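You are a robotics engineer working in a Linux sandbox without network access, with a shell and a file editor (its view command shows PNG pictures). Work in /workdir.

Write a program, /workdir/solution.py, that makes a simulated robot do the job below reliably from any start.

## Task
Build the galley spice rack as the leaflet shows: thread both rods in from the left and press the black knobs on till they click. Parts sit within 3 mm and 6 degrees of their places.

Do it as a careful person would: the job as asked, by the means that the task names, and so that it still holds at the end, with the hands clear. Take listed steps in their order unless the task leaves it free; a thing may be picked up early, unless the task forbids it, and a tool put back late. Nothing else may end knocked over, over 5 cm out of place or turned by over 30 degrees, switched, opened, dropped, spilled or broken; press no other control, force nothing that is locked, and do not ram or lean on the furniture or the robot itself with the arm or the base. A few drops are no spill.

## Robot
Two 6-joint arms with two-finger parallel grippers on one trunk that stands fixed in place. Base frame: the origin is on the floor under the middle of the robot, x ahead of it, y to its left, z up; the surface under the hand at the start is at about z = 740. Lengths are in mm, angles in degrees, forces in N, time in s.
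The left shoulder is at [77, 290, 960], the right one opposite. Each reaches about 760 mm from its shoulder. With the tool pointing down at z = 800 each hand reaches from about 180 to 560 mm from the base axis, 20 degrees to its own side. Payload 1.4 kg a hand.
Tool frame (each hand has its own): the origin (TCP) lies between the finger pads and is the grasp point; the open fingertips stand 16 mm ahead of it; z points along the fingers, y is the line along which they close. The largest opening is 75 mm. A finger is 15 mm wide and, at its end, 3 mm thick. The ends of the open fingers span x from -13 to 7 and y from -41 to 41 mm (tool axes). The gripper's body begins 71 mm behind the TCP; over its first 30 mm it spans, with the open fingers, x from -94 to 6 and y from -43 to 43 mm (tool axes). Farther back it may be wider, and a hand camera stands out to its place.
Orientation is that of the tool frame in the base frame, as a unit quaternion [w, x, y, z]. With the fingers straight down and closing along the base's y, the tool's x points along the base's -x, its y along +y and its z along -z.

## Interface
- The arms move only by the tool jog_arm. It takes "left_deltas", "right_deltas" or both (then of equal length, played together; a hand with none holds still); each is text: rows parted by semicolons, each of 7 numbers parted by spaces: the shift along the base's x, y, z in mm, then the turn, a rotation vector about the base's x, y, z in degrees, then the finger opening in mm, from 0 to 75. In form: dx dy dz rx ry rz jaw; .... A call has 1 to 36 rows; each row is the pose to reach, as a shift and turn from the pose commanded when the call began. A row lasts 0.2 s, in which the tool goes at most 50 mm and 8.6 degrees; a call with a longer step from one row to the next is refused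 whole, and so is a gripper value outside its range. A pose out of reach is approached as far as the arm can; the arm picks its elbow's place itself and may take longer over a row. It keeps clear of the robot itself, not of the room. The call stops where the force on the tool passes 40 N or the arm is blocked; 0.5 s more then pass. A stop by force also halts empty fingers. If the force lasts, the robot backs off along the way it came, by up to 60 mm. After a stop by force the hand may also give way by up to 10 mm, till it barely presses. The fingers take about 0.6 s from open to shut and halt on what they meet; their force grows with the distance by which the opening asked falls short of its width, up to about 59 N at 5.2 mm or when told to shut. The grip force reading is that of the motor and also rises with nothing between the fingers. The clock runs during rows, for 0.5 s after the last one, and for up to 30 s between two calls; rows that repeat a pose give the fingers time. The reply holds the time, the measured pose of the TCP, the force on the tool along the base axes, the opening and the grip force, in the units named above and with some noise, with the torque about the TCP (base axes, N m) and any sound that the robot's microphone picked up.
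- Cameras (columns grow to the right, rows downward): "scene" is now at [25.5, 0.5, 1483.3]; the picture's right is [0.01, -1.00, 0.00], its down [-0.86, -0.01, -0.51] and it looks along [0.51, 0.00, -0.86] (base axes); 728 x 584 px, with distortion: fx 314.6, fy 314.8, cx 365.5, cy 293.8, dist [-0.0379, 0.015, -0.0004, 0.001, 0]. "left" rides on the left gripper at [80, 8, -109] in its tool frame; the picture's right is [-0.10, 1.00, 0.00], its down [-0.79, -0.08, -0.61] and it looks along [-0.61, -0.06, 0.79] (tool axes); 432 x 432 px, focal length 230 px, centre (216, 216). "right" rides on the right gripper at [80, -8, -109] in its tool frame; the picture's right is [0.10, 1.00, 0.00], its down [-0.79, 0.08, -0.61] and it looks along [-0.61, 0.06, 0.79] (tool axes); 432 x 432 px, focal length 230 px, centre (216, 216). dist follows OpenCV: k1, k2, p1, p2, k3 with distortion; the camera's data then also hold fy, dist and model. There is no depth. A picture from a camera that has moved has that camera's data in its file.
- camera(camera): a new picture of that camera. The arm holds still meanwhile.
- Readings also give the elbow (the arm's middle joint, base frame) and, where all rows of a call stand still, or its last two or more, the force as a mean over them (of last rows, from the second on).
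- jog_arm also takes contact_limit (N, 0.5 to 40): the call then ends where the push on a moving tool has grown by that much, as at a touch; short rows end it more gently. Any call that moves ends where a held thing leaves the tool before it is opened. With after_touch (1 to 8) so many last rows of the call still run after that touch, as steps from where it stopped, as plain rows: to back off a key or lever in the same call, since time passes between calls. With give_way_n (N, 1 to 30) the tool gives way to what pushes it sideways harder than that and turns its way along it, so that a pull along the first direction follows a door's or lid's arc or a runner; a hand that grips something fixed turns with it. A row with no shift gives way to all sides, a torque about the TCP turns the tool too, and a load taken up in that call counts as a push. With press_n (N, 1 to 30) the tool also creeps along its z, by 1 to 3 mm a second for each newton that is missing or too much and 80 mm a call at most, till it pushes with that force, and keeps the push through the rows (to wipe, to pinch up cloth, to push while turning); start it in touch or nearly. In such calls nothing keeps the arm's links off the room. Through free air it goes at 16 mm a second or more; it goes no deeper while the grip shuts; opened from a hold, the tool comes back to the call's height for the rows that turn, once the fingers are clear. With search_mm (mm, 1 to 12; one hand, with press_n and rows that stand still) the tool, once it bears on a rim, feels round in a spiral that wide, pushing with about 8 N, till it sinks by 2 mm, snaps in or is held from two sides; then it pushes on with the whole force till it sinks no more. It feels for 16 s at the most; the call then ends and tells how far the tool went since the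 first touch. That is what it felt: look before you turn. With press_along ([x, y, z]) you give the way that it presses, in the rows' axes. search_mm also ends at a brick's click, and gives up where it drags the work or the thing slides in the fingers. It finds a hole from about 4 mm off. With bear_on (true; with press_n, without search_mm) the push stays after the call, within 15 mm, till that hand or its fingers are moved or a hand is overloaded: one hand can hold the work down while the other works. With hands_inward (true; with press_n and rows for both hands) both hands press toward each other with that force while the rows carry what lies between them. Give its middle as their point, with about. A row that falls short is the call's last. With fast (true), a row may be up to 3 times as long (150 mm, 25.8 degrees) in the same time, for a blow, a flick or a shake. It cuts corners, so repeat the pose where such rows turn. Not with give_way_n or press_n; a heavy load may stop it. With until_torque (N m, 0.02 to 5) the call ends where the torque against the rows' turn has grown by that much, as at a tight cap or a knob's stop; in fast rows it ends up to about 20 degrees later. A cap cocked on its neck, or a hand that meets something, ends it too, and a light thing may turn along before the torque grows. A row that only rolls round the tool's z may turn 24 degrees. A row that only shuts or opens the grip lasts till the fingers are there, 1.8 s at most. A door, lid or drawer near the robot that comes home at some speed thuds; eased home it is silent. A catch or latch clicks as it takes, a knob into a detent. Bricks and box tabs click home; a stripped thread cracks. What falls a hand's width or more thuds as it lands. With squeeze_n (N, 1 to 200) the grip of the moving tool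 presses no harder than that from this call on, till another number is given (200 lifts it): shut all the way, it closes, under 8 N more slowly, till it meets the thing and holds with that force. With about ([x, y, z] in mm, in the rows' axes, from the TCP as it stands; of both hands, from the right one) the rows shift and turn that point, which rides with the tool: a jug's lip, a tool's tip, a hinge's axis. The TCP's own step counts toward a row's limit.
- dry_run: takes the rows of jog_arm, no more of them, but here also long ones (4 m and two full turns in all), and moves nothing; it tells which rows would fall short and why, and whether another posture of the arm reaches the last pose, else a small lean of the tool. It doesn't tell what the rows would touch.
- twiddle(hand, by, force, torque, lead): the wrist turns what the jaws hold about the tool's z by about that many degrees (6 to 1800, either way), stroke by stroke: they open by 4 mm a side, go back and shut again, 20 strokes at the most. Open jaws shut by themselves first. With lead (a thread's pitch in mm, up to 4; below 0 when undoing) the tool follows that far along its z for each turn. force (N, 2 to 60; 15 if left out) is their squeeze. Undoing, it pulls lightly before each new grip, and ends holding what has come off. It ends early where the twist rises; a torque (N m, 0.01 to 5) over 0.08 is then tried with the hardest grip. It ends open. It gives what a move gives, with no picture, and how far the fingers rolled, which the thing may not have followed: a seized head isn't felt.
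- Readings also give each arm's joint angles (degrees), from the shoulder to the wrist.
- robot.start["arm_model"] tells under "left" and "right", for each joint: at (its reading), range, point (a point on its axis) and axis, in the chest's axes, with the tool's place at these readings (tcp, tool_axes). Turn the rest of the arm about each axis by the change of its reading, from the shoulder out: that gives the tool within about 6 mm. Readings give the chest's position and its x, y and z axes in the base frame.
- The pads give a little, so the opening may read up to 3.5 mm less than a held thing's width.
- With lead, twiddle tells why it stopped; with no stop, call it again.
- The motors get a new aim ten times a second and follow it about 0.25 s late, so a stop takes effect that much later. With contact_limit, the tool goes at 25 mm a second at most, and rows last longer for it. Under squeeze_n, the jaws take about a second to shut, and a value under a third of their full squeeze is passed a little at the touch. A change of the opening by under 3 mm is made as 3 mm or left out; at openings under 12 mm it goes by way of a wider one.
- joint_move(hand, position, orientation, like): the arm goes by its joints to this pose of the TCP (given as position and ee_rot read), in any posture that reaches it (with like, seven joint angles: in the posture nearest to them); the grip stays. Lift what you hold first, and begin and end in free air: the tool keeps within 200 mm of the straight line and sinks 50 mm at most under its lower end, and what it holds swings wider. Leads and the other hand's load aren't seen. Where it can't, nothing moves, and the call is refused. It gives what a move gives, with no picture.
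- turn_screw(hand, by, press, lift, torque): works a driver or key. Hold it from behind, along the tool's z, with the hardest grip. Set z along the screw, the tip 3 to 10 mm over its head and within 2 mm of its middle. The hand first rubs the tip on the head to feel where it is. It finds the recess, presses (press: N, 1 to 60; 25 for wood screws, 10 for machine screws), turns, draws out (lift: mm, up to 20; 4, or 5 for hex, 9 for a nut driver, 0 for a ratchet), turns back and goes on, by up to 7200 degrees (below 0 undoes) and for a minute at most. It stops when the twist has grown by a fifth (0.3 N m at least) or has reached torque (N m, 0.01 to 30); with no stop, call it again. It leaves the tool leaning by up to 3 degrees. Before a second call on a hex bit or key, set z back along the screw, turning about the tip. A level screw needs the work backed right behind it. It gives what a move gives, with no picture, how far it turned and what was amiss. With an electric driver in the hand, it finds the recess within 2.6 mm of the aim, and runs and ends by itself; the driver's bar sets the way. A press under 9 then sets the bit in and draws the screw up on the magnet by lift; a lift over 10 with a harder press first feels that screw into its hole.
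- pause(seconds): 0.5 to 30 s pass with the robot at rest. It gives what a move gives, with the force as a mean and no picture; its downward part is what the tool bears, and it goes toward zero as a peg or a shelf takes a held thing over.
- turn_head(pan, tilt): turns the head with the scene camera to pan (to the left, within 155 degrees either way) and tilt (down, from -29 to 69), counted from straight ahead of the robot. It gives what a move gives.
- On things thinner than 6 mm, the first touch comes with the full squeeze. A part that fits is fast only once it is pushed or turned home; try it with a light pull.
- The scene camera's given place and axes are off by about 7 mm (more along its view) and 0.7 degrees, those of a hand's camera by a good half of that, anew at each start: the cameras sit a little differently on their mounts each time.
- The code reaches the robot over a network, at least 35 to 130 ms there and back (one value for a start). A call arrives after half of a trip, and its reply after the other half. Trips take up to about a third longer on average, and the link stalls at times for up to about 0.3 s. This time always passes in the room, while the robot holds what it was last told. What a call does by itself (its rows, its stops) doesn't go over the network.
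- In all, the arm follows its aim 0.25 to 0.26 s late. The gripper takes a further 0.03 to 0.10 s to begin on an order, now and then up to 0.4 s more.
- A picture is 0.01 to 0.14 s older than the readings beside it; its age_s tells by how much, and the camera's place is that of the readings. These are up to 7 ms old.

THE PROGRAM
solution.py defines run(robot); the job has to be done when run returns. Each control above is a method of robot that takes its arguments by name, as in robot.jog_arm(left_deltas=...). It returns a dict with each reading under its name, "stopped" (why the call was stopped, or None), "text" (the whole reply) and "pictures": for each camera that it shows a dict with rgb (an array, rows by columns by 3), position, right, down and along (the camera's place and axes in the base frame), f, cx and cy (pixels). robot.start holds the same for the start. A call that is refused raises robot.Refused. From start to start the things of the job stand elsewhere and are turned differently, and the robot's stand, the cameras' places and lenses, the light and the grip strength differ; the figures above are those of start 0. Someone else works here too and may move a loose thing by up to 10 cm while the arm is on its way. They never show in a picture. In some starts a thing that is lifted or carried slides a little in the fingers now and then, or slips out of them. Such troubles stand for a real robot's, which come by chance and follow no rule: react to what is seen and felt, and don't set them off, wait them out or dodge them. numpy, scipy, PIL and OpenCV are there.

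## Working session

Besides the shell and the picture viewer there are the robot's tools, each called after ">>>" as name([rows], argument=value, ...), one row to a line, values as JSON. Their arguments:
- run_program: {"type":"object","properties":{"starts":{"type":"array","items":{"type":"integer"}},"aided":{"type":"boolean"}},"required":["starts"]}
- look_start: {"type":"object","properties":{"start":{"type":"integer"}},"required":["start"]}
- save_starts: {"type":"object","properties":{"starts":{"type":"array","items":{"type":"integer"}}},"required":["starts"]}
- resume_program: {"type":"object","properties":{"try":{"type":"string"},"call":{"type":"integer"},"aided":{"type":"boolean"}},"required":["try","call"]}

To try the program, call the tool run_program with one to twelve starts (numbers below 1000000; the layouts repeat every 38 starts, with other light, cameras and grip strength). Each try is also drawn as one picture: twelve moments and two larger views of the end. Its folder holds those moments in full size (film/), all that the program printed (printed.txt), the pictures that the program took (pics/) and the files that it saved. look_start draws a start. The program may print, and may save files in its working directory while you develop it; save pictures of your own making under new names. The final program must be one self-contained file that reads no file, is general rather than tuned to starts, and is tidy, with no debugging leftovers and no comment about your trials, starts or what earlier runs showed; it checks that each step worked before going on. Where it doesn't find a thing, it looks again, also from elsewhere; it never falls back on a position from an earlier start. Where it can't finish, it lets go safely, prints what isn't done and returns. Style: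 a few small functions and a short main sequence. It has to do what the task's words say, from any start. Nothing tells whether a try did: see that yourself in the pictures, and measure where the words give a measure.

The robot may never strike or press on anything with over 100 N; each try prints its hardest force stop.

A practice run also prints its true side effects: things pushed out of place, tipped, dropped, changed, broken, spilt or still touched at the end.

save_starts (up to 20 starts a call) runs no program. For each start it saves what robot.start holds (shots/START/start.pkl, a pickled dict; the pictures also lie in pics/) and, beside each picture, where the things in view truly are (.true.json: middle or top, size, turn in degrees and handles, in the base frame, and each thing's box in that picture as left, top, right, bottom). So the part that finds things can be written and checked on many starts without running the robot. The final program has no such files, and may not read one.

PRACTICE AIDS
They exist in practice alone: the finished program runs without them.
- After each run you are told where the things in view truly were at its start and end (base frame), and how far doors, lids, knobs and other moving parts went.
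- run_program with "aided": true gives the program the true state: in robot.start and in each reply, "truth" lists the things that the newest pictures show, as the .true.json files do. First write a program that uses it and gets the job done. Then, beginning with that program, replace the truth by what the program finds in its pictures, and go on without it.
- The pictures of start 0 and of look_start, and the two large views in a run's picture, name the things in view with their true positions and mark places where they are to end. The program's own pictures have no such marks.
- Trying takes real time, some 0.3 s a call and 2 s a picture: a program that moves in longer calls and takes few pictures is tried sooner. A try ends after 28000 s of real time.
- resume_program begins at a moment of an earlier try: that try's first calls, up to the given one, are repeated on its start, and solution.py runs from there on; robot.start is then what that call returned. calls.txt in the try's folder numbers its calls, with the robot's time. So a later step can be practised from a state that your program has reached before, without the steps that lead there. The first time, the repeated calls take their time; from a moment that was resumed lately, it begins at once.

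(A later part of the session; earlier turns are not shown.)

```bash
cd /workdir; cat src/k_take.py; cat src/l_fit.py
```

```text
# ---------------------------------------------------------------- taking parts up

def close_on(hand, part, grip):
    """Brings the open fingers round a part, from above if it lies on the bench, and shuts them."""
    offered = part is hand.other.load

    def before(up, back=0):
        T = part.pose @ grip.taken
        return shift(up * (-T[:3, 2] if offered else unit(EZ - T[:3, 1] * T[2, 1])) - back * T[:3, 2]) @ T
    hand.travel(before(35, 45 * (hand.leeway(before(35, 45)) > 2)), grip.jaw)
    if not offered:
        part.lead.loosen(NUDGED / 4, level_axes(part.lead.pose, part.lead.shape.middle))
    for up in (36, 18):
        seen = hand.look()
        if not (offered or seen.get(part) or part.shape is ROD and seen.get(part.lead)):
            raise Lost(part)
        hand.poise(before(up), within=(up / 12,) * 3)
    hand.poise(before(0), within=(1, 1, 1))
    arrived = np.linalg.norm((inv(hand.pose) @ before(0))[:3, 3] / [4, 7, 4]) < 1
    if not (arrived and grip.width - 3.5 < hand.grip(0) < grip.width + 1.5):
        let_go(hand, grip.jaw)
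        raise Lost(part)
    hand.hold(part, grip)


def take(shop, parts, home=None, fitters=()):
    """Lifts the handiest of these parts, if possible in a grip in which it can be brought home. Gives the hand.
    If no grip is clear, a finger may brush a neighbour. If even that won't do, a loose part is to be looked for anew."""
    for slack in (0, 4):
        (score, hand, grip), part = max(((best_way(shop, part, home, fitters, slack), part) for part in parts), key=lambda c: c[0][0])
        LOG.append(('say', 'take', part.name, hand.name, score, int(grip.fits), show(grip.pose)))
        if score > NO_WAY / 2:
            break
    else:
        part.found = False
        raise NoWay(f"no hand can take the {part.name}")
    holder = part.lead
    park(hand.other)
    close_on(hand, part, grip)
    if holder is not part:
        holder.loosen(NUDGED)
    hand.creep(max((shift(0, 0, up) @ hand.pose for up in (48, 40, 32)), key=lambda T: min(hand.leeway(T), 3)), 3)
    hand.look()
    return hand


def let_go(hand, jaw):
    """Opens the fingers and draws them back, as far as the arm can."""
    hand.load = None
    hand.grip(jaw)
    ways = [shift(up * EZ - back * hand.pose[:3, 2]) @ hand.pose for up, back in ((15, 40), (0, 40), (35, 10), (0, 20))]
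    away = max(ways, key=lambda T: min(hand.leeway(T), 3))
    for _ in range(2):
        if np.linalg.norm(gap(hand.pose, away)[:3]) > 6:
            hand.creep(away, 4)


def laying(part):
    """How a held part is turned to lie on the bench, and by what angle it is tipped so that the tool stays well above it."""
    lie = min(FLAT.get(part.shape, TWINS[part.shape]), key=lambda lie: (lie @ inv(part.local))[2, 2])
    fingers = (lie @ inv(part.local))[:3, 2]
    slant = np.degrees(np.arccos(np.clip(-fingers[2], -1, 1)))
    tipped = slant - 40 if slant > 48 else 0
    return turn(tipped * unit(np.cross(EZ, fingers))) @ lie, tipped


def set_down(hand, taken=()):
    """Lays the held part on a free spot of the bench, if possible where the right hand has it handy."""
    part, things = hand.load, hand.obstacles()
    G, (lie, tipped) = inv(part.local), laying(part)
    others = [thing for thing in [*things, *taken] if thing is not BENCH]

    def merit(P):
        room = separation([(part.shape, P)], others, 90)
        handy = room / 2 - abs(P[1, 3] + 200) / 4 - abs(heading(P) - 80) / 10
        return NO_WAY * 2 if room < 15 else handy + ease(hand, [P @ G, shift(0, 0, 40) @ P @ G], hand.hold_grip.jaw, things, 8)
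    P = max((shift(x, y, 0) @ T for x in range(330, 451, 40) for y in range(-340, 261, 40)
             for T, _ in lying(part.shape, (-90, 0, 60, 80, 100, 180), [lie])), key=merit)
    hand.travel(shift(0, 0, 40) @ P @ G)
    hand.poise(shift(0, 0, 6) @ P @ G, within=(3, 3, 1.5))
    hand.creep(shift(0, 0, -1) @ P @ G)
    part.put(P, [3, 3, 0.1, 0.05, 0.05, 3], axes=level_axes(P, part.shape.middle))
    part.found = not tipped
    let_go(hand, hand.hold_grip.jaw)
    if tipped:
        raise Lost(part)


def regrip(giver, home):
    """Passes the held part to the other hand. A knob is put down to be taken anew, as is a fallen part that can't be passed."""
    part = giver.load
    T, grip = (None, None) if part.shape is KNOB else meeting(giver, home)
    if not grip:
        if part.shape is ROD or laying(part)[1] > 30:
            raise NoWay(f"the {part.name} can't be handed over")
        return set_down(giver)
    park(giver.other)
    giver.travel(T)
    part.loosen(SLIPPED, inv(part.local))
    close_on(giver.other, part, grip)
    let_go(giver, max(grip.jaw, giver.hold_grip.jaw))
    park(giver)


# ---------------------------------------------------------------- bringing a held part to its place

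LEVEL = NONE = np.zeros(3)


class Fitting:
    """A held part, or else the gripper itself, and its home on the rack.
    Offsets, tilts and forces are those of one of its points, in the rack's axes."""

    def __init__(self, hand, rack, home, point):
        self.hand, self.part = hand, hand.load or hand.gripper
        self.rack, self.home, self.point = rack, home, np.array(point, float)

    @property
    def place(self):
        return self.rack.pose @ shift(carry(self.home, self.point))

    @property
    def tip(self):
        return carry(self.part.local, self.point)

    @property
    def offset(self):
        return carry(inv(self.place) @ self.part.pose, self.point)

    def tool(self, offset, tilt=(0, 0, 0)):
        return self.place @ shift(offset) @ turn(tilt) @ inv(self.place) @ self.rack.pose @ self.home @ inv(self.part.local)

    def poise(self, offset, tilt=(0, 0, 0), within=(1, 1, 1)):
        self.hand.poise(self.tool(offset, tilt), self.tip, within, self.place)

    def line_up(self, offset, within):
        """Poises at an offset until the hand's own camera agrees."""
        for _ in range(4):
            self.poise(offset, within=within)
            self.rack.loosen([0.5, 0.5, 0, 0, 0, 0.2])
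            self.hand.look()
            if np.linalg.norm((self.offset - offset) / within) < 1.4:
                return

    def push(self, *stages, step=1.5):
        """Each stage is an offset, a tilt and a force. Tells the offset that was reached."""
        self.hand.push(*[(self.tool(offset, tilt), self.place[:3, :3] @ force) for offset, tilt, force in stages],
                       point=self.tip, step=step)
        LOG.append(('say', 'at', self.offset.round(1), rotvec(inv(self.rack.pose @ self.home) @ self.part.pose).round(1)))
        return self.offset

    @contextlib.contextmanager
    def or_back(self, offset):
        """If anything goes wrong, draws straight back to an offset; the rack may have moved meanwhile."""
        try:
            yield
        except Trouble:
            if self.part.rides_on(self.hand):
                self.push((np.where(offset, offset, self.offset), LEVEL, NONE), step=3)
            self.rack.loosen([3, 3, 0, 0, 0, 1.5])
            raise

    def make_room(self, offset):
        """Parks the other hand if it would be in the way at this offset."""
        if self.hand.apart(self.hand.angles(self.tool(offset)), 56) < 55:
            park(self.hand.other)

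    def doubt(self, spread, weights):
        """How unsure the offset is, weighted along the rack's axes."""
        J = np.linalg.solve(twists(shift(self.place[:3, 3]) @ turn(rotvec(self.rack.pose))), twists(self.part.pose))
        return np.sqrt(np.diag(J @ spread @ J.T) @ weights)

    def left_after(self, eye, T, target, spread):
        """The spread that would be left after a look from a pose."""
        world, noise = eye.world, np.diag(FLOOR ** 2)
        with eye.imagined(T):
            for body in (self.part, target):
                seen = View(eye.picture, eye.camera.pose, body.pose, *world.scene([body]))
                A = np.linalg.solve(twists(self.part.pose), twists(body.pose))
                noise = noise + A @ np.linalg.inv(seen.across.T @ (seen.across * seen.weight[:, None]) + np.eye(6) * 1e-3) @ A.T
        return spread - spread @ np.linalg.solve(spread + noise, spread)

    def watch(self, target, weights, enough):
        """The other hand's camera measures where the part is against its target, from as many places as it takes."""
        eye, world = self.hand.other, self.hand.world
        self.part.loosen(SLIPPED, inv(self.part.local))
        self.hand.look()
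        for _ in range(4):
            world.screens = self.hand.parts(self.hand.q)[1:4]
            spread = world.spread(target, self.part)
            LOG.append(('say', 'doubt', self.doubt(spread, weights)))
            if self.doubt(spread, weights) < enough:
                return
            try:
                seen = view(eye, carry(self.part.pose, self.point), (160, 290),
                            lambda T: -self.doubt(self.left_after(eye, T, target, spread), weights), 25, 0.6)
            except NoWay:
                return
            if not seen.get(target) and seen.get(target) is not None:
                raise Lost(target)
            if not seen.get(self.part):
                self.part.loosen(SLIPPED * 2, inv(self.part.local))
        if not seen.get(self.part):
            raise Lost(self.part)


# ---------------------------------------------------------------- fitting the parts

def feel_in(fit, side, end):
    """Dips a corner of the tenon into the slot, slides it to the slot's corner and rights the upright there."""
    way, tilt = np.array([side, end, 1]), np.array([-end, side, 1])
    fit.poise(way * [-2.8, -2.5, 19], tilt * [5, 7, 0], (1, 1.5, 1))
    offset = fit.push((way * [-2.8, -2.5, 14.5], tilt * [5, 7, 0], way * [0, 0, -1]),
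                      (way * [0.7, 0.5, 13], tilt * [5, 7, 0], way * [0.8, 0.5, -1]))
    for k in range(7):
        if k and offset[2] < 11.5:
            return fit.push((offset * [1, 1, 0], LEVEL, [0, 0, -3]))[2] < 3
        if offset[2] > 14.5 and (offset * way)[:2].max() > 3:
            break
        goal, force = way * [0.7, 1.5, offset[2] - 2.5], way * [0.7 + 0.1 * k, 0.9 + 0.25 * k, -1 - 0.3 * k]
        offset = fit.push(*[(goal, tilt * [4, 3, twist * min(k, 2.5)], force) for twist in (0.8, -0.8, 0)])
    return False


def fit_upright(shop, hand, home):
    """Feeling for the slot drags the base a little, so it is done toward where the base should be."""
    wanted = carry(inv(shop.base.pose) @ shop.site, home[:3, 3]) - home[:3, 3] + RANDOM.normal(0, 8, 3)
    for side, end in sorted(itertools.product((-1, 1), repeat=2), key=lambda way: -wanted[:2] @ way):
        fit = Fitting(hand, shop.base, home, [4.3 * side, -6 + 19.5 * end, -16])
        hover = fit.tool([0, 0, 26], [-5 * end, 7 * side, 0])
        if hand.clearance(hover, ROBOT, margin=9) > 0:
            break
    hand.travel(hover)
    fit.watch(shop.base, [1, 1, 0.3, 0, 0, 0.3], 0.6)
    fit.make_room(NONE)
    with fit.or_back([0, 0, 34]):
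        require(feel_in(fit, side, end), "the upright doesn't go into its slot")
    settle(shop, hand, home, [0.2, 0.4, 0.2, 0.5, 0.8, 0.4])


def lower(fit, start, goal, spots, within):
    """Lowers a part from one height to another. Where it catches, it is lifted and tried at the next spot."""
    for spot in spots:
        fit.poise([*spot, start], within=within)
        if fit.push(([*spot, goal], LEVEL, NONE), step=2)[2] < goal + 4:
            return True
        fit.push(([*fit.offset[:2], start + 2], LEVEL, NONE), step=2.5)
    return False


def fit_board(shop, hand, home):
    """Lowers the board's notches over the uprights, then its upper half into their slots."""
    fit = Fitting(hand, shop.base, home, [0, 0, 30])
    hand.travel(fit.tool([0, 0, 100]))
    fit.watch(shop.base, [0.5, 1, 0.2, 0, 1, 3], 0.8)
    fit.make_room(NONE)
    with fit.or_back([0, 0, 104]):
        require(lower(fit, 89, 73, [(0, 0), (0, 0), (1.5, 0), (-1.5, 0)], (0.8, 1.2, 1.5)), "the back board catches on the uprights")
        fit.push(([fit.offset[0] / 2, 0, 50], LEVEL, NONE), step=3)
        require(lower(fit, 47, 32, [(0, 0), (0, 1.2), (0, -1.2), (0, 0)], (1.2, 0.5, 1.5)), "the back board misses its slots")
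        if fit.push((fit.offset * [1, 1, 0], LEVEL, NONE), step=2.5)[2] > 1.5:
            fit.push(*[(fit.offset * [1, 1, 0], [twist, twist, 0], [0, 0, -4]) for twist in (1, -1, 0)])
        require(fit.offset[2] < 2.5, "the back board doesn't go home")
    settle(shop, hand, home, [0.4, 0.4, 0.2, 0.5, 0.2, 0.2])


def softness(hand, T, rack):
    """By how many mm a newton the tool gives at a pose: along the rack and, counting less, across it.
    A pose from which a hard press would have to be commanded beyond a joint's limit counts as very soft."""
    with hand.imagined(T):
        levers = hand.joint_levers(T[:3, 3]) @ rack.pose[:3, :2]
        gives = levers * 0.18 / np.pi / STIFFNESS[:, None]
        beyond = (np.abs(hand.q + 35 * hand.side * gives[:, 0]) - HIGHEST + 3).max()
    return (levers * gives).sum(0) @ [1, 0.4] + max(beyond, 0)


def pressing_pose(hand, rack, point, start):
    """The stiffest clear pose, in the rack's frame, for pressing along it on a point with the shut fingertips."""
    things = hand.obstacles()
    poses = [hand_down(point, yaw + 90 - 90 * hand.side, pitch) @ turn(0, 0, spin)
             for yaw in range(-30, 31, 10) for pitch in range(45, 86, 5) for spin in range(-180, 180, 15)]
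    poses = [G @ shift(-np.clip(G[0, :3] * 60 * hand.side, [-6.8, -2.8, 16], [6.8, 2.8, 16])) for G in poses]
    near, far = (rack.pose @ shift(x, 0, 0) for x in (0, start - 20 * hand.side))
    poses = [G for G in poses if min(hand.leeway(near @ G), hand.leeway(far @ G)) > 5]
    walls = [thing for thing in things if thing[0] not in (ROD, KNOB)]
    for G in sorted(poses, key=lambda G: softness(hand, near @ G, rack)):
        if hand.clearance(far @ G, things, 0) > 12 and hand.clearance(near @ G @ shift(0, 0, -12), walls, 0) > 6:
            return G
    raise NoWay(f"the {hand.name} hand can't press on the rack")


def presser(hand, rack, point, start):
    """Brings the shut fingertips to just before a thing that is to be pressed from an offset to a point."""
    G = pressing_pose(hand, rack, point, start)
    fit = Fitting(hand, rack, G, carry(inv(G), point))
    LOG.append(('say', 'presser', softness(hand, rack.pose @ fit.home, rack), show(fit.home)))
    hand.travel(fit.tool([start - 20 * hand.side, 0, 14]), 0)
    hand.look()
    hand.glide(fit.tool([start - 15 * hand.side, 0, 0]), 3)
    fit.poise([start - 6 * hand.side, 0, 0], within=(3, 2, 2))
    return fit


def press(fits, force):
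    """Two hands press toward each other along the rack; the one that holds the knob also keeps the rack down.
    True if something snaps in."""
    paths = {}
    for fit in fits:
        across = [0, 0, -0.1 * force] if fit.hand.load else fit.offset * [0, -0.2, -0.2]
        push = fit.place[:3, :3] @ (force * fit.hand.side * EX + across)
        paths[fit.hand] = fit.hand.pushing([(fit.tool(fit.offset * [1, 0, 0]), push)], fit.tip, 1.5)
    rows = max(map(len, paths.values()))
    drive({hand: path + path[-1:] * (rows - len(path)) for hand, path in paths.items()})
    LOG.append(('say', 'press', force, *[f.offset.round(1) for f in fits]))
    return "snap" in fits[0].hand.reply["text"]


def advance(fit, offset):
    """Pushes a rod on. The rack slides along if the rod catches, so a look tells whether it got there."""
    fit.push((offset, LEVEL, NONE), step=2.5)
    fit.rack.loosen([3, 1.5, 0, 0, 0, 1])
    fit.hand.other.look()
    LOG.append(('say', 'advance', np.array(offset), fit.offset))
    return fit.offset[0] > offset[0] - 5.5


def thread(fit, x):
    """Takes the pin into a hole at whose rim the shaft would catch at offset x, and tries spot after spot for the shaft."""
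    for _ in range(3):
        fit.poise([x - 17, 0, 0.7], within=(2, 0.8, 0.8))
        if advance(fit, [x - 2, 0, 0.7]):
            break
        fit.push(([x - 20, *fit.offset[1:]], LEVEL, NONE), step=2.5)
    else:
        return False
    for y, z in [(0, 0), (0, 0), *ring(1.2, n=5), *ring(2.2, n=7)]:
        fit.poise([x - 3, y, z + 0.7], within=(1.5, 0.5, 0.5))
        if advance(fit, [x + 10, y, z + 0.7]):
            return True
    return False


def fit_rod(shop, hand, home):
    """Threads a rod through two uprights, which is as far as the fingers on its shaft allow."""
    base, rod, fit = shop.base, hand.load, Fitting(hand, shop.base, home, [113.5, 0, 0])
    hand.travel(fit.tool([-240, 0, 0]))
    fit.watch(base, [0.1, 1, 1, 0, 1, 1], 1.8)
    view(hand.other, carry(base.pose, [50, 0, 40]), (220, 320), lambda T: -T[1, 3])
    fit.make_room([-78, 0, 0])
    with fit.or_back([-245, 0, 0]):
        require(thread(fit, -210.5) and advance(fit, [-128, 0, 0.7]) and thread(fit, -110.5), "the rod misses a hole")
        advance(fit, [-79, 0, 0.4])
    rod.put(shift(fit.offset[0], 0, 0) @ home, [3, 0.5, 0.5, 0, 0.3, 0.3], base)
    shop.fitted.append(rod)
    let_go(hand, 30)


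def push_home(shop, rod, home):
    """Pushes a threaded rod's head up to the first upright."""
    hand = shop.left
    place_base(shop)
    fit = presser(hand, shop.base, carry(home, [-113.5, 0, 0]), rod.local[0, 3] - home[0, 3])
    for _ in range(4):
        fit.push(([1, 0, 0], LEVEL, NONE), step=2.5)
        rod.put(shift(fit.offset[0], 0, 0) @ home, [3, 0.5, 0.5, 0, 0.3, 0.3], shop.base)
        shop.base.loosen([5, 2, 0, 0, 0, 1.5])
        hand.look()
        LOG.append(('say', 'rod at', fit.offset, rod.local[:3, 3]))
        if fit.offset[0] > -2.5:
            rod.put(home, [1, 0.4, 0.4, 0, 0.2, 0.2], shop.base)
            fit.push(([-25, 0, 0], LEVEL, NONE), step=4)
            return
    fit.push((fit.offset - [25, 0, 0], LEVEL, NONE), step=4)
    raise Trouble("the rod doesn't go home")


def press_on(back, fit):
    """Presses harder and harder until the knob snaps on, unless it is not on its pin or a finger slips.
    Tells whether it snapped and how far it stayed from its seat."""
    for force in (5, 9, 13, 17, 20, 23, 26, 29, 32, 35, 38):
        snapped = press([back, fit], force)
        apart, aside = fit.offset[0] - back.offset[0], np.abs([*back.offset[1:], *fit.offset[1:]]).max()
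        if snapped or (force > 10 and apart > 5) or apart < -9 or aside > 9:
            break
    return press([back, fit], 0) or snapped, apart


def rethink(hand, balks):
    """After two failed presses a knob is taken anew. If it never got onto its pin, it is the wrong way round."""
    if len(balks) > 1:
        hand.hold_grip = hand.hold_grip._replace(fits=False)
        if all(7 < apart < 12 for apart in balks):
            hand.load.put(hand.load.local @ turn(0, 0, 180), np.ones(6), hand)
        balks.clear()


def fit_knob(shop, hand, home):
    """Holds the knob still before the rod's pin. The other hand slides the rack up to it and backs the rod's head."""
    base, fit = shop.base, Fitting(hand, shop.base, home, [10, 0, 0])
    hand.travel(fit.tool([30, 0, 0]))
    fit.watch(base, [0.2, 1, 1, 0, 0.1, 0.1], 1.3)
    back = presser(hand.other, base, [-109.5, *home[1:3, 3]], 0)
    back.push((NONE, LEVEL, [0.5, 0, 0]))
    fit.line_up([13.5, 0.3, 0], (1.3, 0.5, 0.5))
    slid = back.push(([6, 0, 0], LEVEL, [2.3, 0, 0]))[0]
    base.local = base.local @ shift(slid, 0, 0)
    base.loosen([2, 1, 0, 0, 0, 0.7])
    for eye in shop.hands:
        eye.look()
    snapped, apart = press_on(back, fit)
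    back.push((back.offset - [25, 0, 0], LEVEL, NONE), step=4)
    if not snapped:
        fit.push((fit.offset + [22, 0, 0], LEVEL, NONE), step=3)
    base.loosen([10, 4, 0, 0, 0, 2])
    hand.look()
    if not snapped and fit.offset[0] > 3:
        shop.balks.append(apart)
        rethink(hand, shop.balks)
        raise Trouble("the knob doesn't snap on")
    hand.load.put(home, [1, 0.5, 0.5, 3, 1, 1], base)
    shop.fitted.append(hand.load)
    let_go(hand, 38)


def settle(shop, hand, home, play):
    """Lets go of a part and makes sure by sight that it sits at its home."""
    part = hand.load
    shop.base.local = shop.base.local @ shift((inv(shop.base.pose) @ part.pose @ inv(home))[:3, 3] * [1, 1, 0])
    shop.base.loosen([2, 2, 0, 0, 0, 1.5])
    part.put(home, [1, 1, 2, 2, 2, 1.5], shop.base)
    let_go(hand, hand.hold_grip.jaw)
    seen = hand.other.look().get(part) or hand.look().get(part)
    seen = seen or view(hand, part.middle, (220, 320), lambda T: 0).get(part)
    miss = step_of(inv(home) @ part.local)
    LOG.append(('say', 'seated', miss))
    if not seen:
        raise Lost(part)
    require(np.abs(miss).max() < 3, f"the {part.name} doesn't sit at its place")
    shop.world.fuse(shop.base, part, home, np.diag(1 / np.square(play)))
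    shop.fitted.append(part)


def fetch(shop, parts, home, fitters):
    """Gets one of these parts into a hand that can fit it. Gives that hand and the part's home on the rack."""
    parts = [part for part in parts if part not in shop.fitted]
    for _ in range(4):
        hand = next((hand for hand in shop.hands if hand.load), None)
        if hand is None:
            hand = take(shop, parts, shop.base.pose @ home, fitters)
        score, P = best_fit(hand, hand.load.shape, inv(hand.load.local), shop.base.pose @ home, hand.obstacles())
        if score > NO_WAY and hand in fitters and hand.hold_grip.fits:
            return hand, inv(shop.base.pose) @ P
        LOG.append(('say', 'regrip', score))
        regrip(hand, shop.base.pose @ home)
    raise Trouble("no grip was found")
```

```bash
cd /workdir; cat src/d_belief.py src/i_base.py src/j_plan.py
```

```text
# ---------------------------------------------------------------- what is known, and how well

class Belief:
    """A Kalman filter over the arms' errors and the places of all things."""

    def __init__(self):
        self.P, self.members = np.zeros((0, 0)), []

    def enlist(self, member, sigma):
        member.slot = slice(len(self.P), len(self.P) + len(sigma))
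        self.P = block_diag(self.P, np.diag(np.square(sigma)))
        self.members.append(member)

    def between(self, a, b):
        """How b moves against a (None: the room), in b's axes, with each error."""
        return np.linalg.solve(twists(b.pose), b.motion() - (a.motion() if a else 0))

    def spread(self, a, b):
        J = self.between(a, b)
        return J @ self.P @ J.T

    def fuse(self, a, b, seen, information):
        """Takes in that b was seen at this pose in a's frame."""
        total = np.zeros(len(self.P))
        for _ in range(3):
            J = self.between(a, b)
            miss = step_of(inv(b.pose) @ (a.pose if a else np.eye(4)) @ seen)
            gain = self.P @ J.T @ np.linalg.solve(np.eye(6) + information @ J @ self.P @ J.T, information)
            step = gain @ (miss + J @ total) - total
            total += step
            for member in self.members:
                member.correct(step[member.slot])
        self.P = self.P - gain @ J @ self.P
        self.P = (self.P + self.P.T) / 2

    def fade(self, slot, keep, noise):
        """Keeps a share of what is known about some errors and adds new noise (a covariance) to them."""
        self.P[slot] *= keep
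        self.P[:, slot] *= keep
        self.P[slot, slot] += noise


class Body:
    """A rigid thing that lies in the room or rides on another body or on a hand."""

    def __init__(self, belief, name, shape, local, sigma, parent=None):
        self.belief, self.name, self.shape = belief, name, shape
        self.local, self.parent, self.seat = local, parent, (parent, local)
        self.found = False
        belief.enlist(self, sigma)

    @property
    def located(self):
        return self.parent.located if self.parent else self.found

    @property
    def pose(self):
        return self.parent.pose @ self.local if self.parent else self.local

    @property
    def lead(self):
        """What it stands on that lies in the room."""
        return self.parent.lead if isinstance(self.parent, Body) else self

    @property
    def middle(self):
        return carry(self.pose, self.shape.middle)

    def motion(self):
        J = self.parent.motion() if self.parent else np.zeros((6, len(self.belief.P)))
        J[:, self.slot] = twists(self.pose)
        return J

    def correct(self, step):
        self.local = self.local @ nudge(step)

    def rides_on(self, other):
        return self is other or (self.parent is not None and self.parent.rides_on(other))

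    def attach(self, parent):
        """Stays where it is but moves with this parent from now on."""
        change = np.eye(len(self.belief.P))
        change[self.slot] = self.belief.between(parent, self)
        self.belief.P = change @ self.belief.P @ change.T
        self.local, self.parent = inv(parent.pose) @ self.pose if parent else self.pose, parent

    def loosen(self, sigma, axes=np.eye(4), keep=1.0):
        """Allows for shifts along and turns about the axes of a frame that is given in the body's own."""
        A = twists(axes) * sigma
        self.belief.fade(self.slot, keep, A @ A.T)

    def put(self, local, sigma, parent=None, axes=np.eye(4)):
        self.local, self.parent = local, parent
        self.loosen(sigma, axes, keep=0)


JOINT_DOUBT = np.r_[[2, 2, 2, 3, 2, 3.5], [6, 4, 3, 0.4, 1, 0], [0, 0.05, 0.15, 0.3, 0.3, 0.3]]
SLOP = np.array([0.4, 0.4, 0.4, 0.1, 0.1, 0.1])


class Linkage:
    """An arm's true pose from its motors' angles, with errors that the pictures bring to light:
    the joints' zeros, the arm's footing, the joints' give under weight and a little slop."""

    located = True

    def __init__(self, belief, side):
        self.belief, self.side = belief, side
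        self.errors, self.q = np.zeros(24), np.zeros(6)
        self.shoulder = shift(60, 300 * side, 920)
        belief.enlist(self, np.r_[JOINT_DOUBT, SLOP])
        self.correct(0)

    def correct(self, step):
        self.errors = self.errors + step
        self.zeros, footing, self.give, slop = self.errors.reshape(4, 6)
        self.footing, self.slop = self.shoulder @ nudge(footing) @ inv(self.shoulder), nudge(slop)
        self.torques = weight_torques(chain(self.side, self.q + self.zeros))
        self.frames = self.footing @ chain(self.side, self.q + self.zeros + self.give * self.torques)
        self.pose = self.frames[-1] @ self.slop

    def rides_on(self, other):
        return self is other

    def turn_to(self, q):
        keep = np.exp(-np.abs(q - self.q).max() / 25)
        self.belief.fade(slice(self.slot.stop - 6, self.slot.stop), keep, np.diag(SLOP ** 2) * (1 - keep ** 2))
        self.q = q
        self.correct(np.r_[np.zeros(18), self.errors[18:] * (keep - 1)])

    def joint_twists(self):
        return np.array([twists(F)[:, 3:] @ axis for F, axis in zip(self.frames, AXES)]).T

    def joint_levers(self, point):
        """How far a point that rides on the tool moves with a degree of each joint (6 x 3)."""
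        joints = self.joint_twists()
        return joints[:3].T + np.cross(joints[3:].T, point) * np.pi / 180

    def motion(self):
        J, joints = np.zeros((6, len(self.belief.P))), self.joint_twists()
        J[:, self.slot] = np.c_[joints, twists(self.shoulder), joints * self.torques, twists(self.pose)]
        return J

    def motors(self, T, exact=True):
        """The motors' angles that bring the tool to a true pose, or None."""
        q = joints_for(self.side, inv(self.footing) @ T @ inv(self.slop))
        if q is not None:
            return q - self.zeros - self.give * (weight_torques(chain(self.side, q)) if exact else self.torques)

    def leeway(self, T):
        """Degrees left to the nearest joint limit or to the stretched elbow; below 0 is out of reach."""
        q = self.motors(T, exact=False)
        return -99.0 if q is None else min((q - LOWEST).min(), (HIGHEST - q).min())


# ---------------------------------------------------------------- sliding the base to where both hands can work on it

GRID = np.arange(240, 661, 10), np.arange(-340, 261, 10), np.arange(-180, 180, 7.5)


def upright_takes(shop):
    """For each hand and pitch how easily the uprights can be taken, the easiest first."""
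    def eased(hand, upright, pitch):
        grip = next(grip for grip in GRIPS[UPRIGHT] if not grip.lean)._replace(pose=hand_down([0, -6, 66], 90, pitch))
        return 99 if upright in shop.fitted or upright is hand.load else best_take(hand, upright, grip, hand.obstacles())[0]
    return {(hand, pitch): sorted((eased(hand, upright, pitch) for upright in shop.uprights), reverse=True)
            for hand in shop.hands for pitch in (-10, 0, 10, 20)}


def site_leeway(shop, site, takes):
    """The joints' least leeway over the moves that the building will take, with the base at this place.
    Near the robot's body the hands can't lean back far."""
    left, right = shop.hands
    needs = [left.leeway(site @ hand_down([x, -28, 50], 0, 10)) for x in (-335, -120)]
    needs += [right.leeway(site @ hand_down([150, -28, 46], 180, 35))]
    needs += [0.6 * (carry(site, [x, -28, 0])[0] - 215) for x in (-335, 220)]
    for k, x in list(enumerate(SLOTS[::-1]))[len(shop.fitted):]:
        best, most = -99, 0.4 * (carry(site, [x, 0, 0])[0] - 292)
        for (hand, pitch), eases in takes.items():
            if pitch <= most and min(eases[k], 24) > best:
                best = max(best, min(eases[k], hand.leeway(site @ hand_down([x, -6, 119], 90, pitch))))
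        needs.append(best)
    return min(needs)


def astray(pose, site):
    """How far the farther end of the base is from where it would be at a site."""
    ends = [[-118, 0, 0], [118, 0, 0]]
    return np.inf if site is None else np.linalg.norm(carry(pose, ends) - carry(site, ends), axis=1).max()


def sliding_way(shop):
    """The best way over the bench, as rows of x, y and yaw, from where the base lies to a good site."""
    others = [body for body in shop.things() if body.lead is not shop.base and not isinstance(body.parent, Hand)]
    points = np.vstack([carry(body.pose, body.shape.probes)[:, :2] for body in others])
    points = np.unique(np.round(points / 6), axis=0) * 6
    x, y, yaw = np.meshgrid(*GRID, indexing="ij")
    room = np.zeros(x.shape)
    for k, angle in enumerate(GRID[2]):
        offsets = (points - np.stack([x[..., k], y[..., k]], -1)[:, :, None]) @ turn(0, 0, angle)[:2, :2]
        room[..., k] = (np.abs(offsets) - BASE.high[:2]).max(-1).min(-1)
    toll = 1 + (np.clip(35 - room, 0, None) / 8) ** 3 + np.clip(270 - x, 0, None) / 8
    cost = np.full(x.shape, np.inf)
    takes = upright_takes(shop)
    for cell in map(tuple, np.argwhere((x >= 290) & (x <= 360) & (y % 20 == 0) & (np.abs(yaw + 90) < 25) & (room > 5))):
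        site = standing(x[cell], y[cell], yaw[cell])
        strain = max(24 - site_leeway(shop, site, takes), 0) + 25 * sum(astray(site, bad) < 40 for bad in shop.bad_sites)
        aside = abs(x[cell] - 320) + 4 * max(300 - x[cell], 0) + abs(y[cell]) / 2 + abs(yaw[cell] + 90)
        cost[cell] = 10 * toll[cell] + strain ** 2 + aside / 2
    for _ in range(120):
        cost = np.minimum(cost, toll + minimum_filter(cost, 3, mode=("nearest", "nearest", "wrap")))
    here = [*shop.base.pose[:2, 3], heading(shop.base.pose)]
    cell = tuple(np.abs(axis - value).argmin() for axis, value in zip(GRID, here))
    way, steps = [cell], sorted(itertools.product((-1, 0, 1), repeat=3), key=np.linalg.norm)
    while True:
        near = [(*np.clip(np.add(cell, step)[:2], 0, np.subtract(x.shape[:2], 1)), (cell[2] + step[2]) % x.shape[2]) for step in steps]
        best = min(near, key=lambda c: round(cost[c], 1))
        if not cost[best] + toll[cell] < cost[cell] + 0.2:
            break
        way.append(cell := best)
    way = np.array([here] + [(x[c], y[c], yaw[c]) for c in way[1:]])
    way[:, 2] = np.unwrap(way[:, 2], period=360)
    way[1:-1] = (way[:-2] + way[1:-1] + way[2:]) / 3
    return way


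def pinches(shop):
    """The base is wider than the gripper opens: it is pinched between an end slot and that end, or by an upright in it."""
    if shop.fitted:
        return [(upright.local @ hand_down([0, -6, 82], yaw, pitch), 9, 28)
                for pitch in (0, -15, 20, -30) for upright in shop.fitted[:3] for yaw in (90, -90)]
    return [(hand_down([x, -6, z], yaw, pitch) @ shift(4, 0, 0), 13.5, 19.5)
            for pitch, z in ((0, 21), (-15, 21), (20, 21), (-30, 24)) for x in (-111.2, 111.2) for yaw in (90, -90)]


def slide(shop, poses):
    """Slides the base through as many of these poses as one hand can reach."""
    base = shop.base

    def reach(hand, G, width, jaw):
        near, far = hand.obstacles([base]), hand.obstacles(shop.world.family(base))
        if hand.load or min(hand.clearance(shift(0, 0, z) @ base.pose @ G, near, jaw, 6) for z in (0, 40)) < 1:
            return 0
        return len(list(itertools.takewhile(lambda P: hand.clearance(P @ G, far, width, 6) > 4, poses)))
    count, hand, G, width, jaw = max(((reach(hand, *pinch), hand, *pinch) for pinch in pinches(shop) for hand in shop.hands),
                                     key=lambda c: c[0])
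    LOG.append(('say', 'slide', len(poses), count, hand.name, G[:3, 3], show(base.pose), show(poses[-1])))
    if count < min(3, len(poses)):
        return False
    park(hand.other)
    approach(hand, base, G, shift(0, 0, 17), jaw)
    if hand.creep(base.pose @ G)[2] > -5 and width - 4 < hand.grip(0) < width + 2:
        base.attach(hand)
        hand.load = base
        with contextlib.suppress(Trouble):
            hand.run([hand.angles(P @ G) for P in poses[:count]], 0.4)
            hand.poise(poses[count - 1] @ G, within=(3, 3, 3))
            hand.creep(shift(0, 0, TABLE - poses[0][2, 3]) @ hand.goal)
        hand.load, base.found = None, True
        base.attach(None)
        base.put(standing(*base.pose[:2, 3], heading(base.pose)), [3, 4, 0.1, 0.05, 0.05, 3])
    hand.grip(jaw)
    hand.creep(shift(0, 0, 45) @ hand.pose, 4)
    if not hand.look().get(base):
        raise Lost(base)
    return True


def clear_site(shop):
    """Before the building begins, moves a knob away that lies too near the site. False if there is none."""
    for knob in [] if shop.fitted or any(hand.load for hand in shop.hands) else shop.knobs:
        if separation([(KNOB, knob.pose)], [(BASE, shop.site)]) < 24:
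            set_down(take(shop, [knob]), [(BASE, shop.site)])
            return True
    return False


def place_base(shop):
    """Brings the base, with what is built on it, to where both hands can work on it, as near as it will go."""
    for attempt in range(8 if astray(shop.base.pose, shop.site) > 28 else 0):
        way = sliding_way(shop)
        shop.site = standing(*way[-1])
        if attempt < 2 and clear_site(shop):
            continue
        poses = [standing(*row, TABLE + (2 if shop.fitted else 4)) for row in way]
        if astray(shop.base.pose, shop.site) < 12 + 2 * attempt or not slide(shop, poses):
            return


# ---------------------------------------------------------------- choosing how to hold a part

class Grip(collections.namedtuple("Grip", "pose lean width jaw cost fits detour")):
    """A tool pose in a part's frame. The tool may come with a lean; the part then turns as the fingers shut.
    With some grips the part can be fitted; detour is the cost of changing to another one."""

    @property
    def taken(self):
        return self.pose @ turn(self.lean, 0, 0)

    def twins(self, shape):
        return [self._replace(pose=twin @ self.pose) for twin in TWINS[shape]]


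def spins(n):
    return [turn(360 * k / n, 0, 0) for k in range(n)]


def edge_grips(shape, tips, across, normal, width, jaw, detour):
    """Grips for a flat part that has fallen over: from either face, with the fingertips to both sides of a point."""
    grips = [Grip(frame(np.cross(y, z), y, z, tip + (shape.high @ normal - spare) * z) @ turn(0, pitch, 0) @ shift(0, 0, -16),
                  0, width, jaw, 4 * spare + abs(pitch) / 2, False, detour)
             for tip in tips for y in (across, -across) for z in (normal, -normal) for pitch in (-20, 0, 20) for spare in (2.3, 3.8)]
    return [grip for grip in grips if separation([(gripper_shape(jaw), grip.pose)], [(shape, np.eye(4))]) > 1.5]


def upright_grips():
    """By its faces from the top. Fallen on an edge, from another side; fallen flat, across its tenon or the prong behind its slot."""
    from_top = [Grip(hand_down([0, -6, 66], yaw, pitch), lean, 9, 28, abs(pitch - 5) / 8 + abs(lean), True, 100)
                for yaw in (90, -90) for pitch in (-20, -10, -5, 0, 5, 10, 15, 20, 30) for lean in (0, -7, 7)]
    from_side = [Grip(shift(0, y, z) @ turn(side + pitch, 0, 0) @ hand_down([0, 0, 0], yaw), 0, 9, 28, abs(pitch) / 4, False, 100)
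                 for y, z, side in ((-26, 12, 90), (26, 12, -90), (-6, 0, 180)) for yaw in (90, -90) for pitch in (-20, 0, 20)]
    return (from_top + from_side + edge_grips(UPRIGHT, [(0, -6, -10), (0, -6, -14)], EY, EX, 40, 52, 90)
            + edge_grips(UPRIGHT, [(0, 36.4, 70)], EY, EX, 9.2, 13, 120))


def board_grips():
    """By its faces from the top; fallen over, across the tab at its end."""
    by_faces = [Grip(hand_down([x, 0, z], 0, pitch), lean, 7, 30, abs(pitch - 10) / 8 + abs(lean) * 0.6 + abs(x) / 20 + (z - 64) / 2,
                     abs(x) < 80, 25 - abs(x) / 20)
                for x in (-105, -70, -40, 40, 70, 105) for z in (64, 74) for pitch in (-20, 0, 15, 30, 45, 60, 70)
                for lean in range(-20, 21, 5)]
    return by_faces + edge_grips(BOARD, [(111.5, 0, 28)], EX, EY, 12.9, 19, 90)


def rod_grips():
    """Next to its head for threading. The fingertips stay farther back when it lies on the bench."""
    poses = [(x, back, hand_down([x, 0, 0], yaw, pitch) @ shift(0, 0, -back)) for x in (-92, -86, -40, 0, 30, 48, 90)
             for yaw in (0, 180) for back, pitch in [(11.5, 0), (12.5, -15), (12.5, 15)] + [(8, pitch) for pitch in range(-45, 46, 15)]]
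    return [Grip(G, 0, 9.6, 22, abs(G[0, 2]) * 7 + (x == -86) + 5 * (back - 8), x < -50,
                 (20 + abs(x - 40) / 10 if x >= 0 else 45) + 20 * G[0, 2])
            for x, back, G in poses if separation([(gripper_shape(12), shift(-2, 0, 0) @ G)], [(ROD, np.eye(4))]) > 0.5]


def knob_grips():
    """By its flats. Next to the other knob, by its ends; standing on an end, from above."""
    by_flats = [Grip(hand_down([x, 0, 0], yaw, pitch) @ shift(2, 0, -back), 0, 19, 38, abs(abs(pitch) - 35) / 4 + back - 11 - x, True, 25)
                for x in (-2, -6) for yaw in (0, 180) for pitch in range(-35, 36, 10) for back in (9, 11, 13)]
    ways = [*itertools.product((90, -90), (-20, 0, 20), [20]), *itertools.product((0, 180), (-55, 55), [19])]
    return by_flats + [Grip(hand_down([0, 0, 0], yaw, pitch) @ shift(0, 0, -12), 0, width, 34, 0, False, 60) for yaw, pitch, width in ways]


GRIPS = {UPRIGHT: upright_grips(), BOARD: board_grips(), ROD: rod_grips(), KNOB: knob_grips()}
TWINS = {UPRIGHT: [np.eye(4)], BOARD: [np.eye(4), turn(0, 0, 180)], ROD: spins(24), KNOB: spins(8)}
WAYS = {UPRIGHT: [(0, 0, 0), (0, 0, 35)], BOARD: [(0, 0, 0), (0, 0, 95)], ROD: [(-78, 0, 0), (-240, 0, 0)], KNOB: [(0, 0, 0), (-30, 0, 0)]}
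NO_WAY = -1000.0


def ease(hand, poses, jaw, things, slack=0):
    """How well the empty hand can take these poses: far from its joints' limits and clear of things."""
    leeway = min(hand.leeway(T) for T in poses)
    room = hand.room(hand.motors(poses[0], False), things, 6, jaw, load=False) if leeway > 3 - slack / 2 else NO_WAY
    return min(leeway, 22) + 2 * room - 20 * (room < 1.5) if room > 1.5 - slack else NO_WAY


def best_take(hand, part, grip, things, slack=0):
    """The best of a grip's twins to take a part with, after its ease."""
    def rated(twin):
        T = part.pose @ twin.taken
        return ease(hand, [T, T @ shift(0, 0, -45), shift(0, 0, 35) @ T], grip.jaw, things, slack) if T[2, 2] < 0 else NO_WAY
    return max(((rated(twin), twin) for twin in grip.twins(part.shape)), key=lambda c: c[0])


def best_fit(hand, shape, G, home, things):
    """The ease of the best of the like ways to bring a part home in this grip, and the part's pose for it."""
    def rated(P):
        poses = [home @ shift(way) @ inv(home) @ P @ G for way in WAYS[shape]]
        return ease(hand, poses, 20, things, 6 if hand.load else 3) if poses[0][2, 2] < 0 else NO_WAY
    return max(((rated(home @ twin), home @ twin) for twin in TWINS[shape]), key=lambda c: c[0])


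def best_way(shop, part, home, fitters, slack):
    """The hand and the grip to take a part with: if possible one in which it can be brought home."""
    ways = []
    for hand in shop.hands:
        things, others = hand.obstacles(), hand.obstacles([part])
        for grip in GRIPS[part.shape]:
            taking, twin = best_take(hand, part, grip, things, slack)
            fitting = NO_WAY
            if taking > NO_WAY and grip.fits and hand in fitters:
                fitting = best_fit(hand, part.shape, grip.pose, home, others)[0]
            direct, indirect = min(taking, fitting), taking - grip.detour
            ways.append((max(direct, indirect) - grip.cost + RANDOM.normal(0, 0.3), hand, twin._replace(fits=direct > indirect)))
    return max(ways, key=lambda way: way[0])


def hand_parts(hand, G, jaw):
    return [(gripper_shape(jaw), G), (CAMERA, G @ hand.camera.local)]


def meeting(giver, home):
    """A pose at which the giver can offer its part, and the grip with which the other hand takes it for fitting."""
    taker, part = giver.other, giver.load
    held, things = inv(part.local), taker.obstacles([part])
    grips = [twin for grip in GRIPS[part.shape]
             if grip.fits and not grip.lean and best_fit(taker, part.shape, grip.pose, home, things)[0] > 20
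             for twin in grip.twins(part.shape)]
    grips = [grip._replace(jaw=36) for grip in grips
             if separation(hand_parts(taker, grip.pose, 36), hand_parts(giver, held, 36), 20) > 18]
    offers = []
    for _ in range(12000 if grips else 0):
        grip = grips[RANDOM.integers(len(grips))]
        T = hand_down([0, 0, 0], *RANDOM.uniform([-140, -45, -60], [140, 80, 60]))
        T[:3, 3] = RANDOM.uniform([280, -130, 900], [460, 130, 1020]) - carry(T @ part.local, part.shape.middle)
        P = T @ part.local @ grip.pose
        leeway = giver.leeway(T) if P[2, 2] < 0.3 else 0
        if leeway > 8:
            leeway = min(leeway, taker.leeway(P), taker.leeway(P @ shift(0, 0, -80)), 25)
            if leeway > 8:
                offers.append((leeway - grip.cost - 12 * (P @ taker.camera.local)[2, 2], T, P, grip))
    best = (NO_WAY, None, None)
    for score, T, P, grip in sorted(offers, key=lambda offer: -offer[0])[:80]:
        own, other = giver.parts(giver.angles(T)), taker.parts(taker.angles(P), grip.jaw)
        apart = giver.apart(giver.angles(T), 55, taker.angles(P))
        if apart > 20 and separation(own + other, things, 30) > 25:
            best = max(best, (score + apart / 2, T, grip), key=lambda c: c[0])
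    return best[1:]
```

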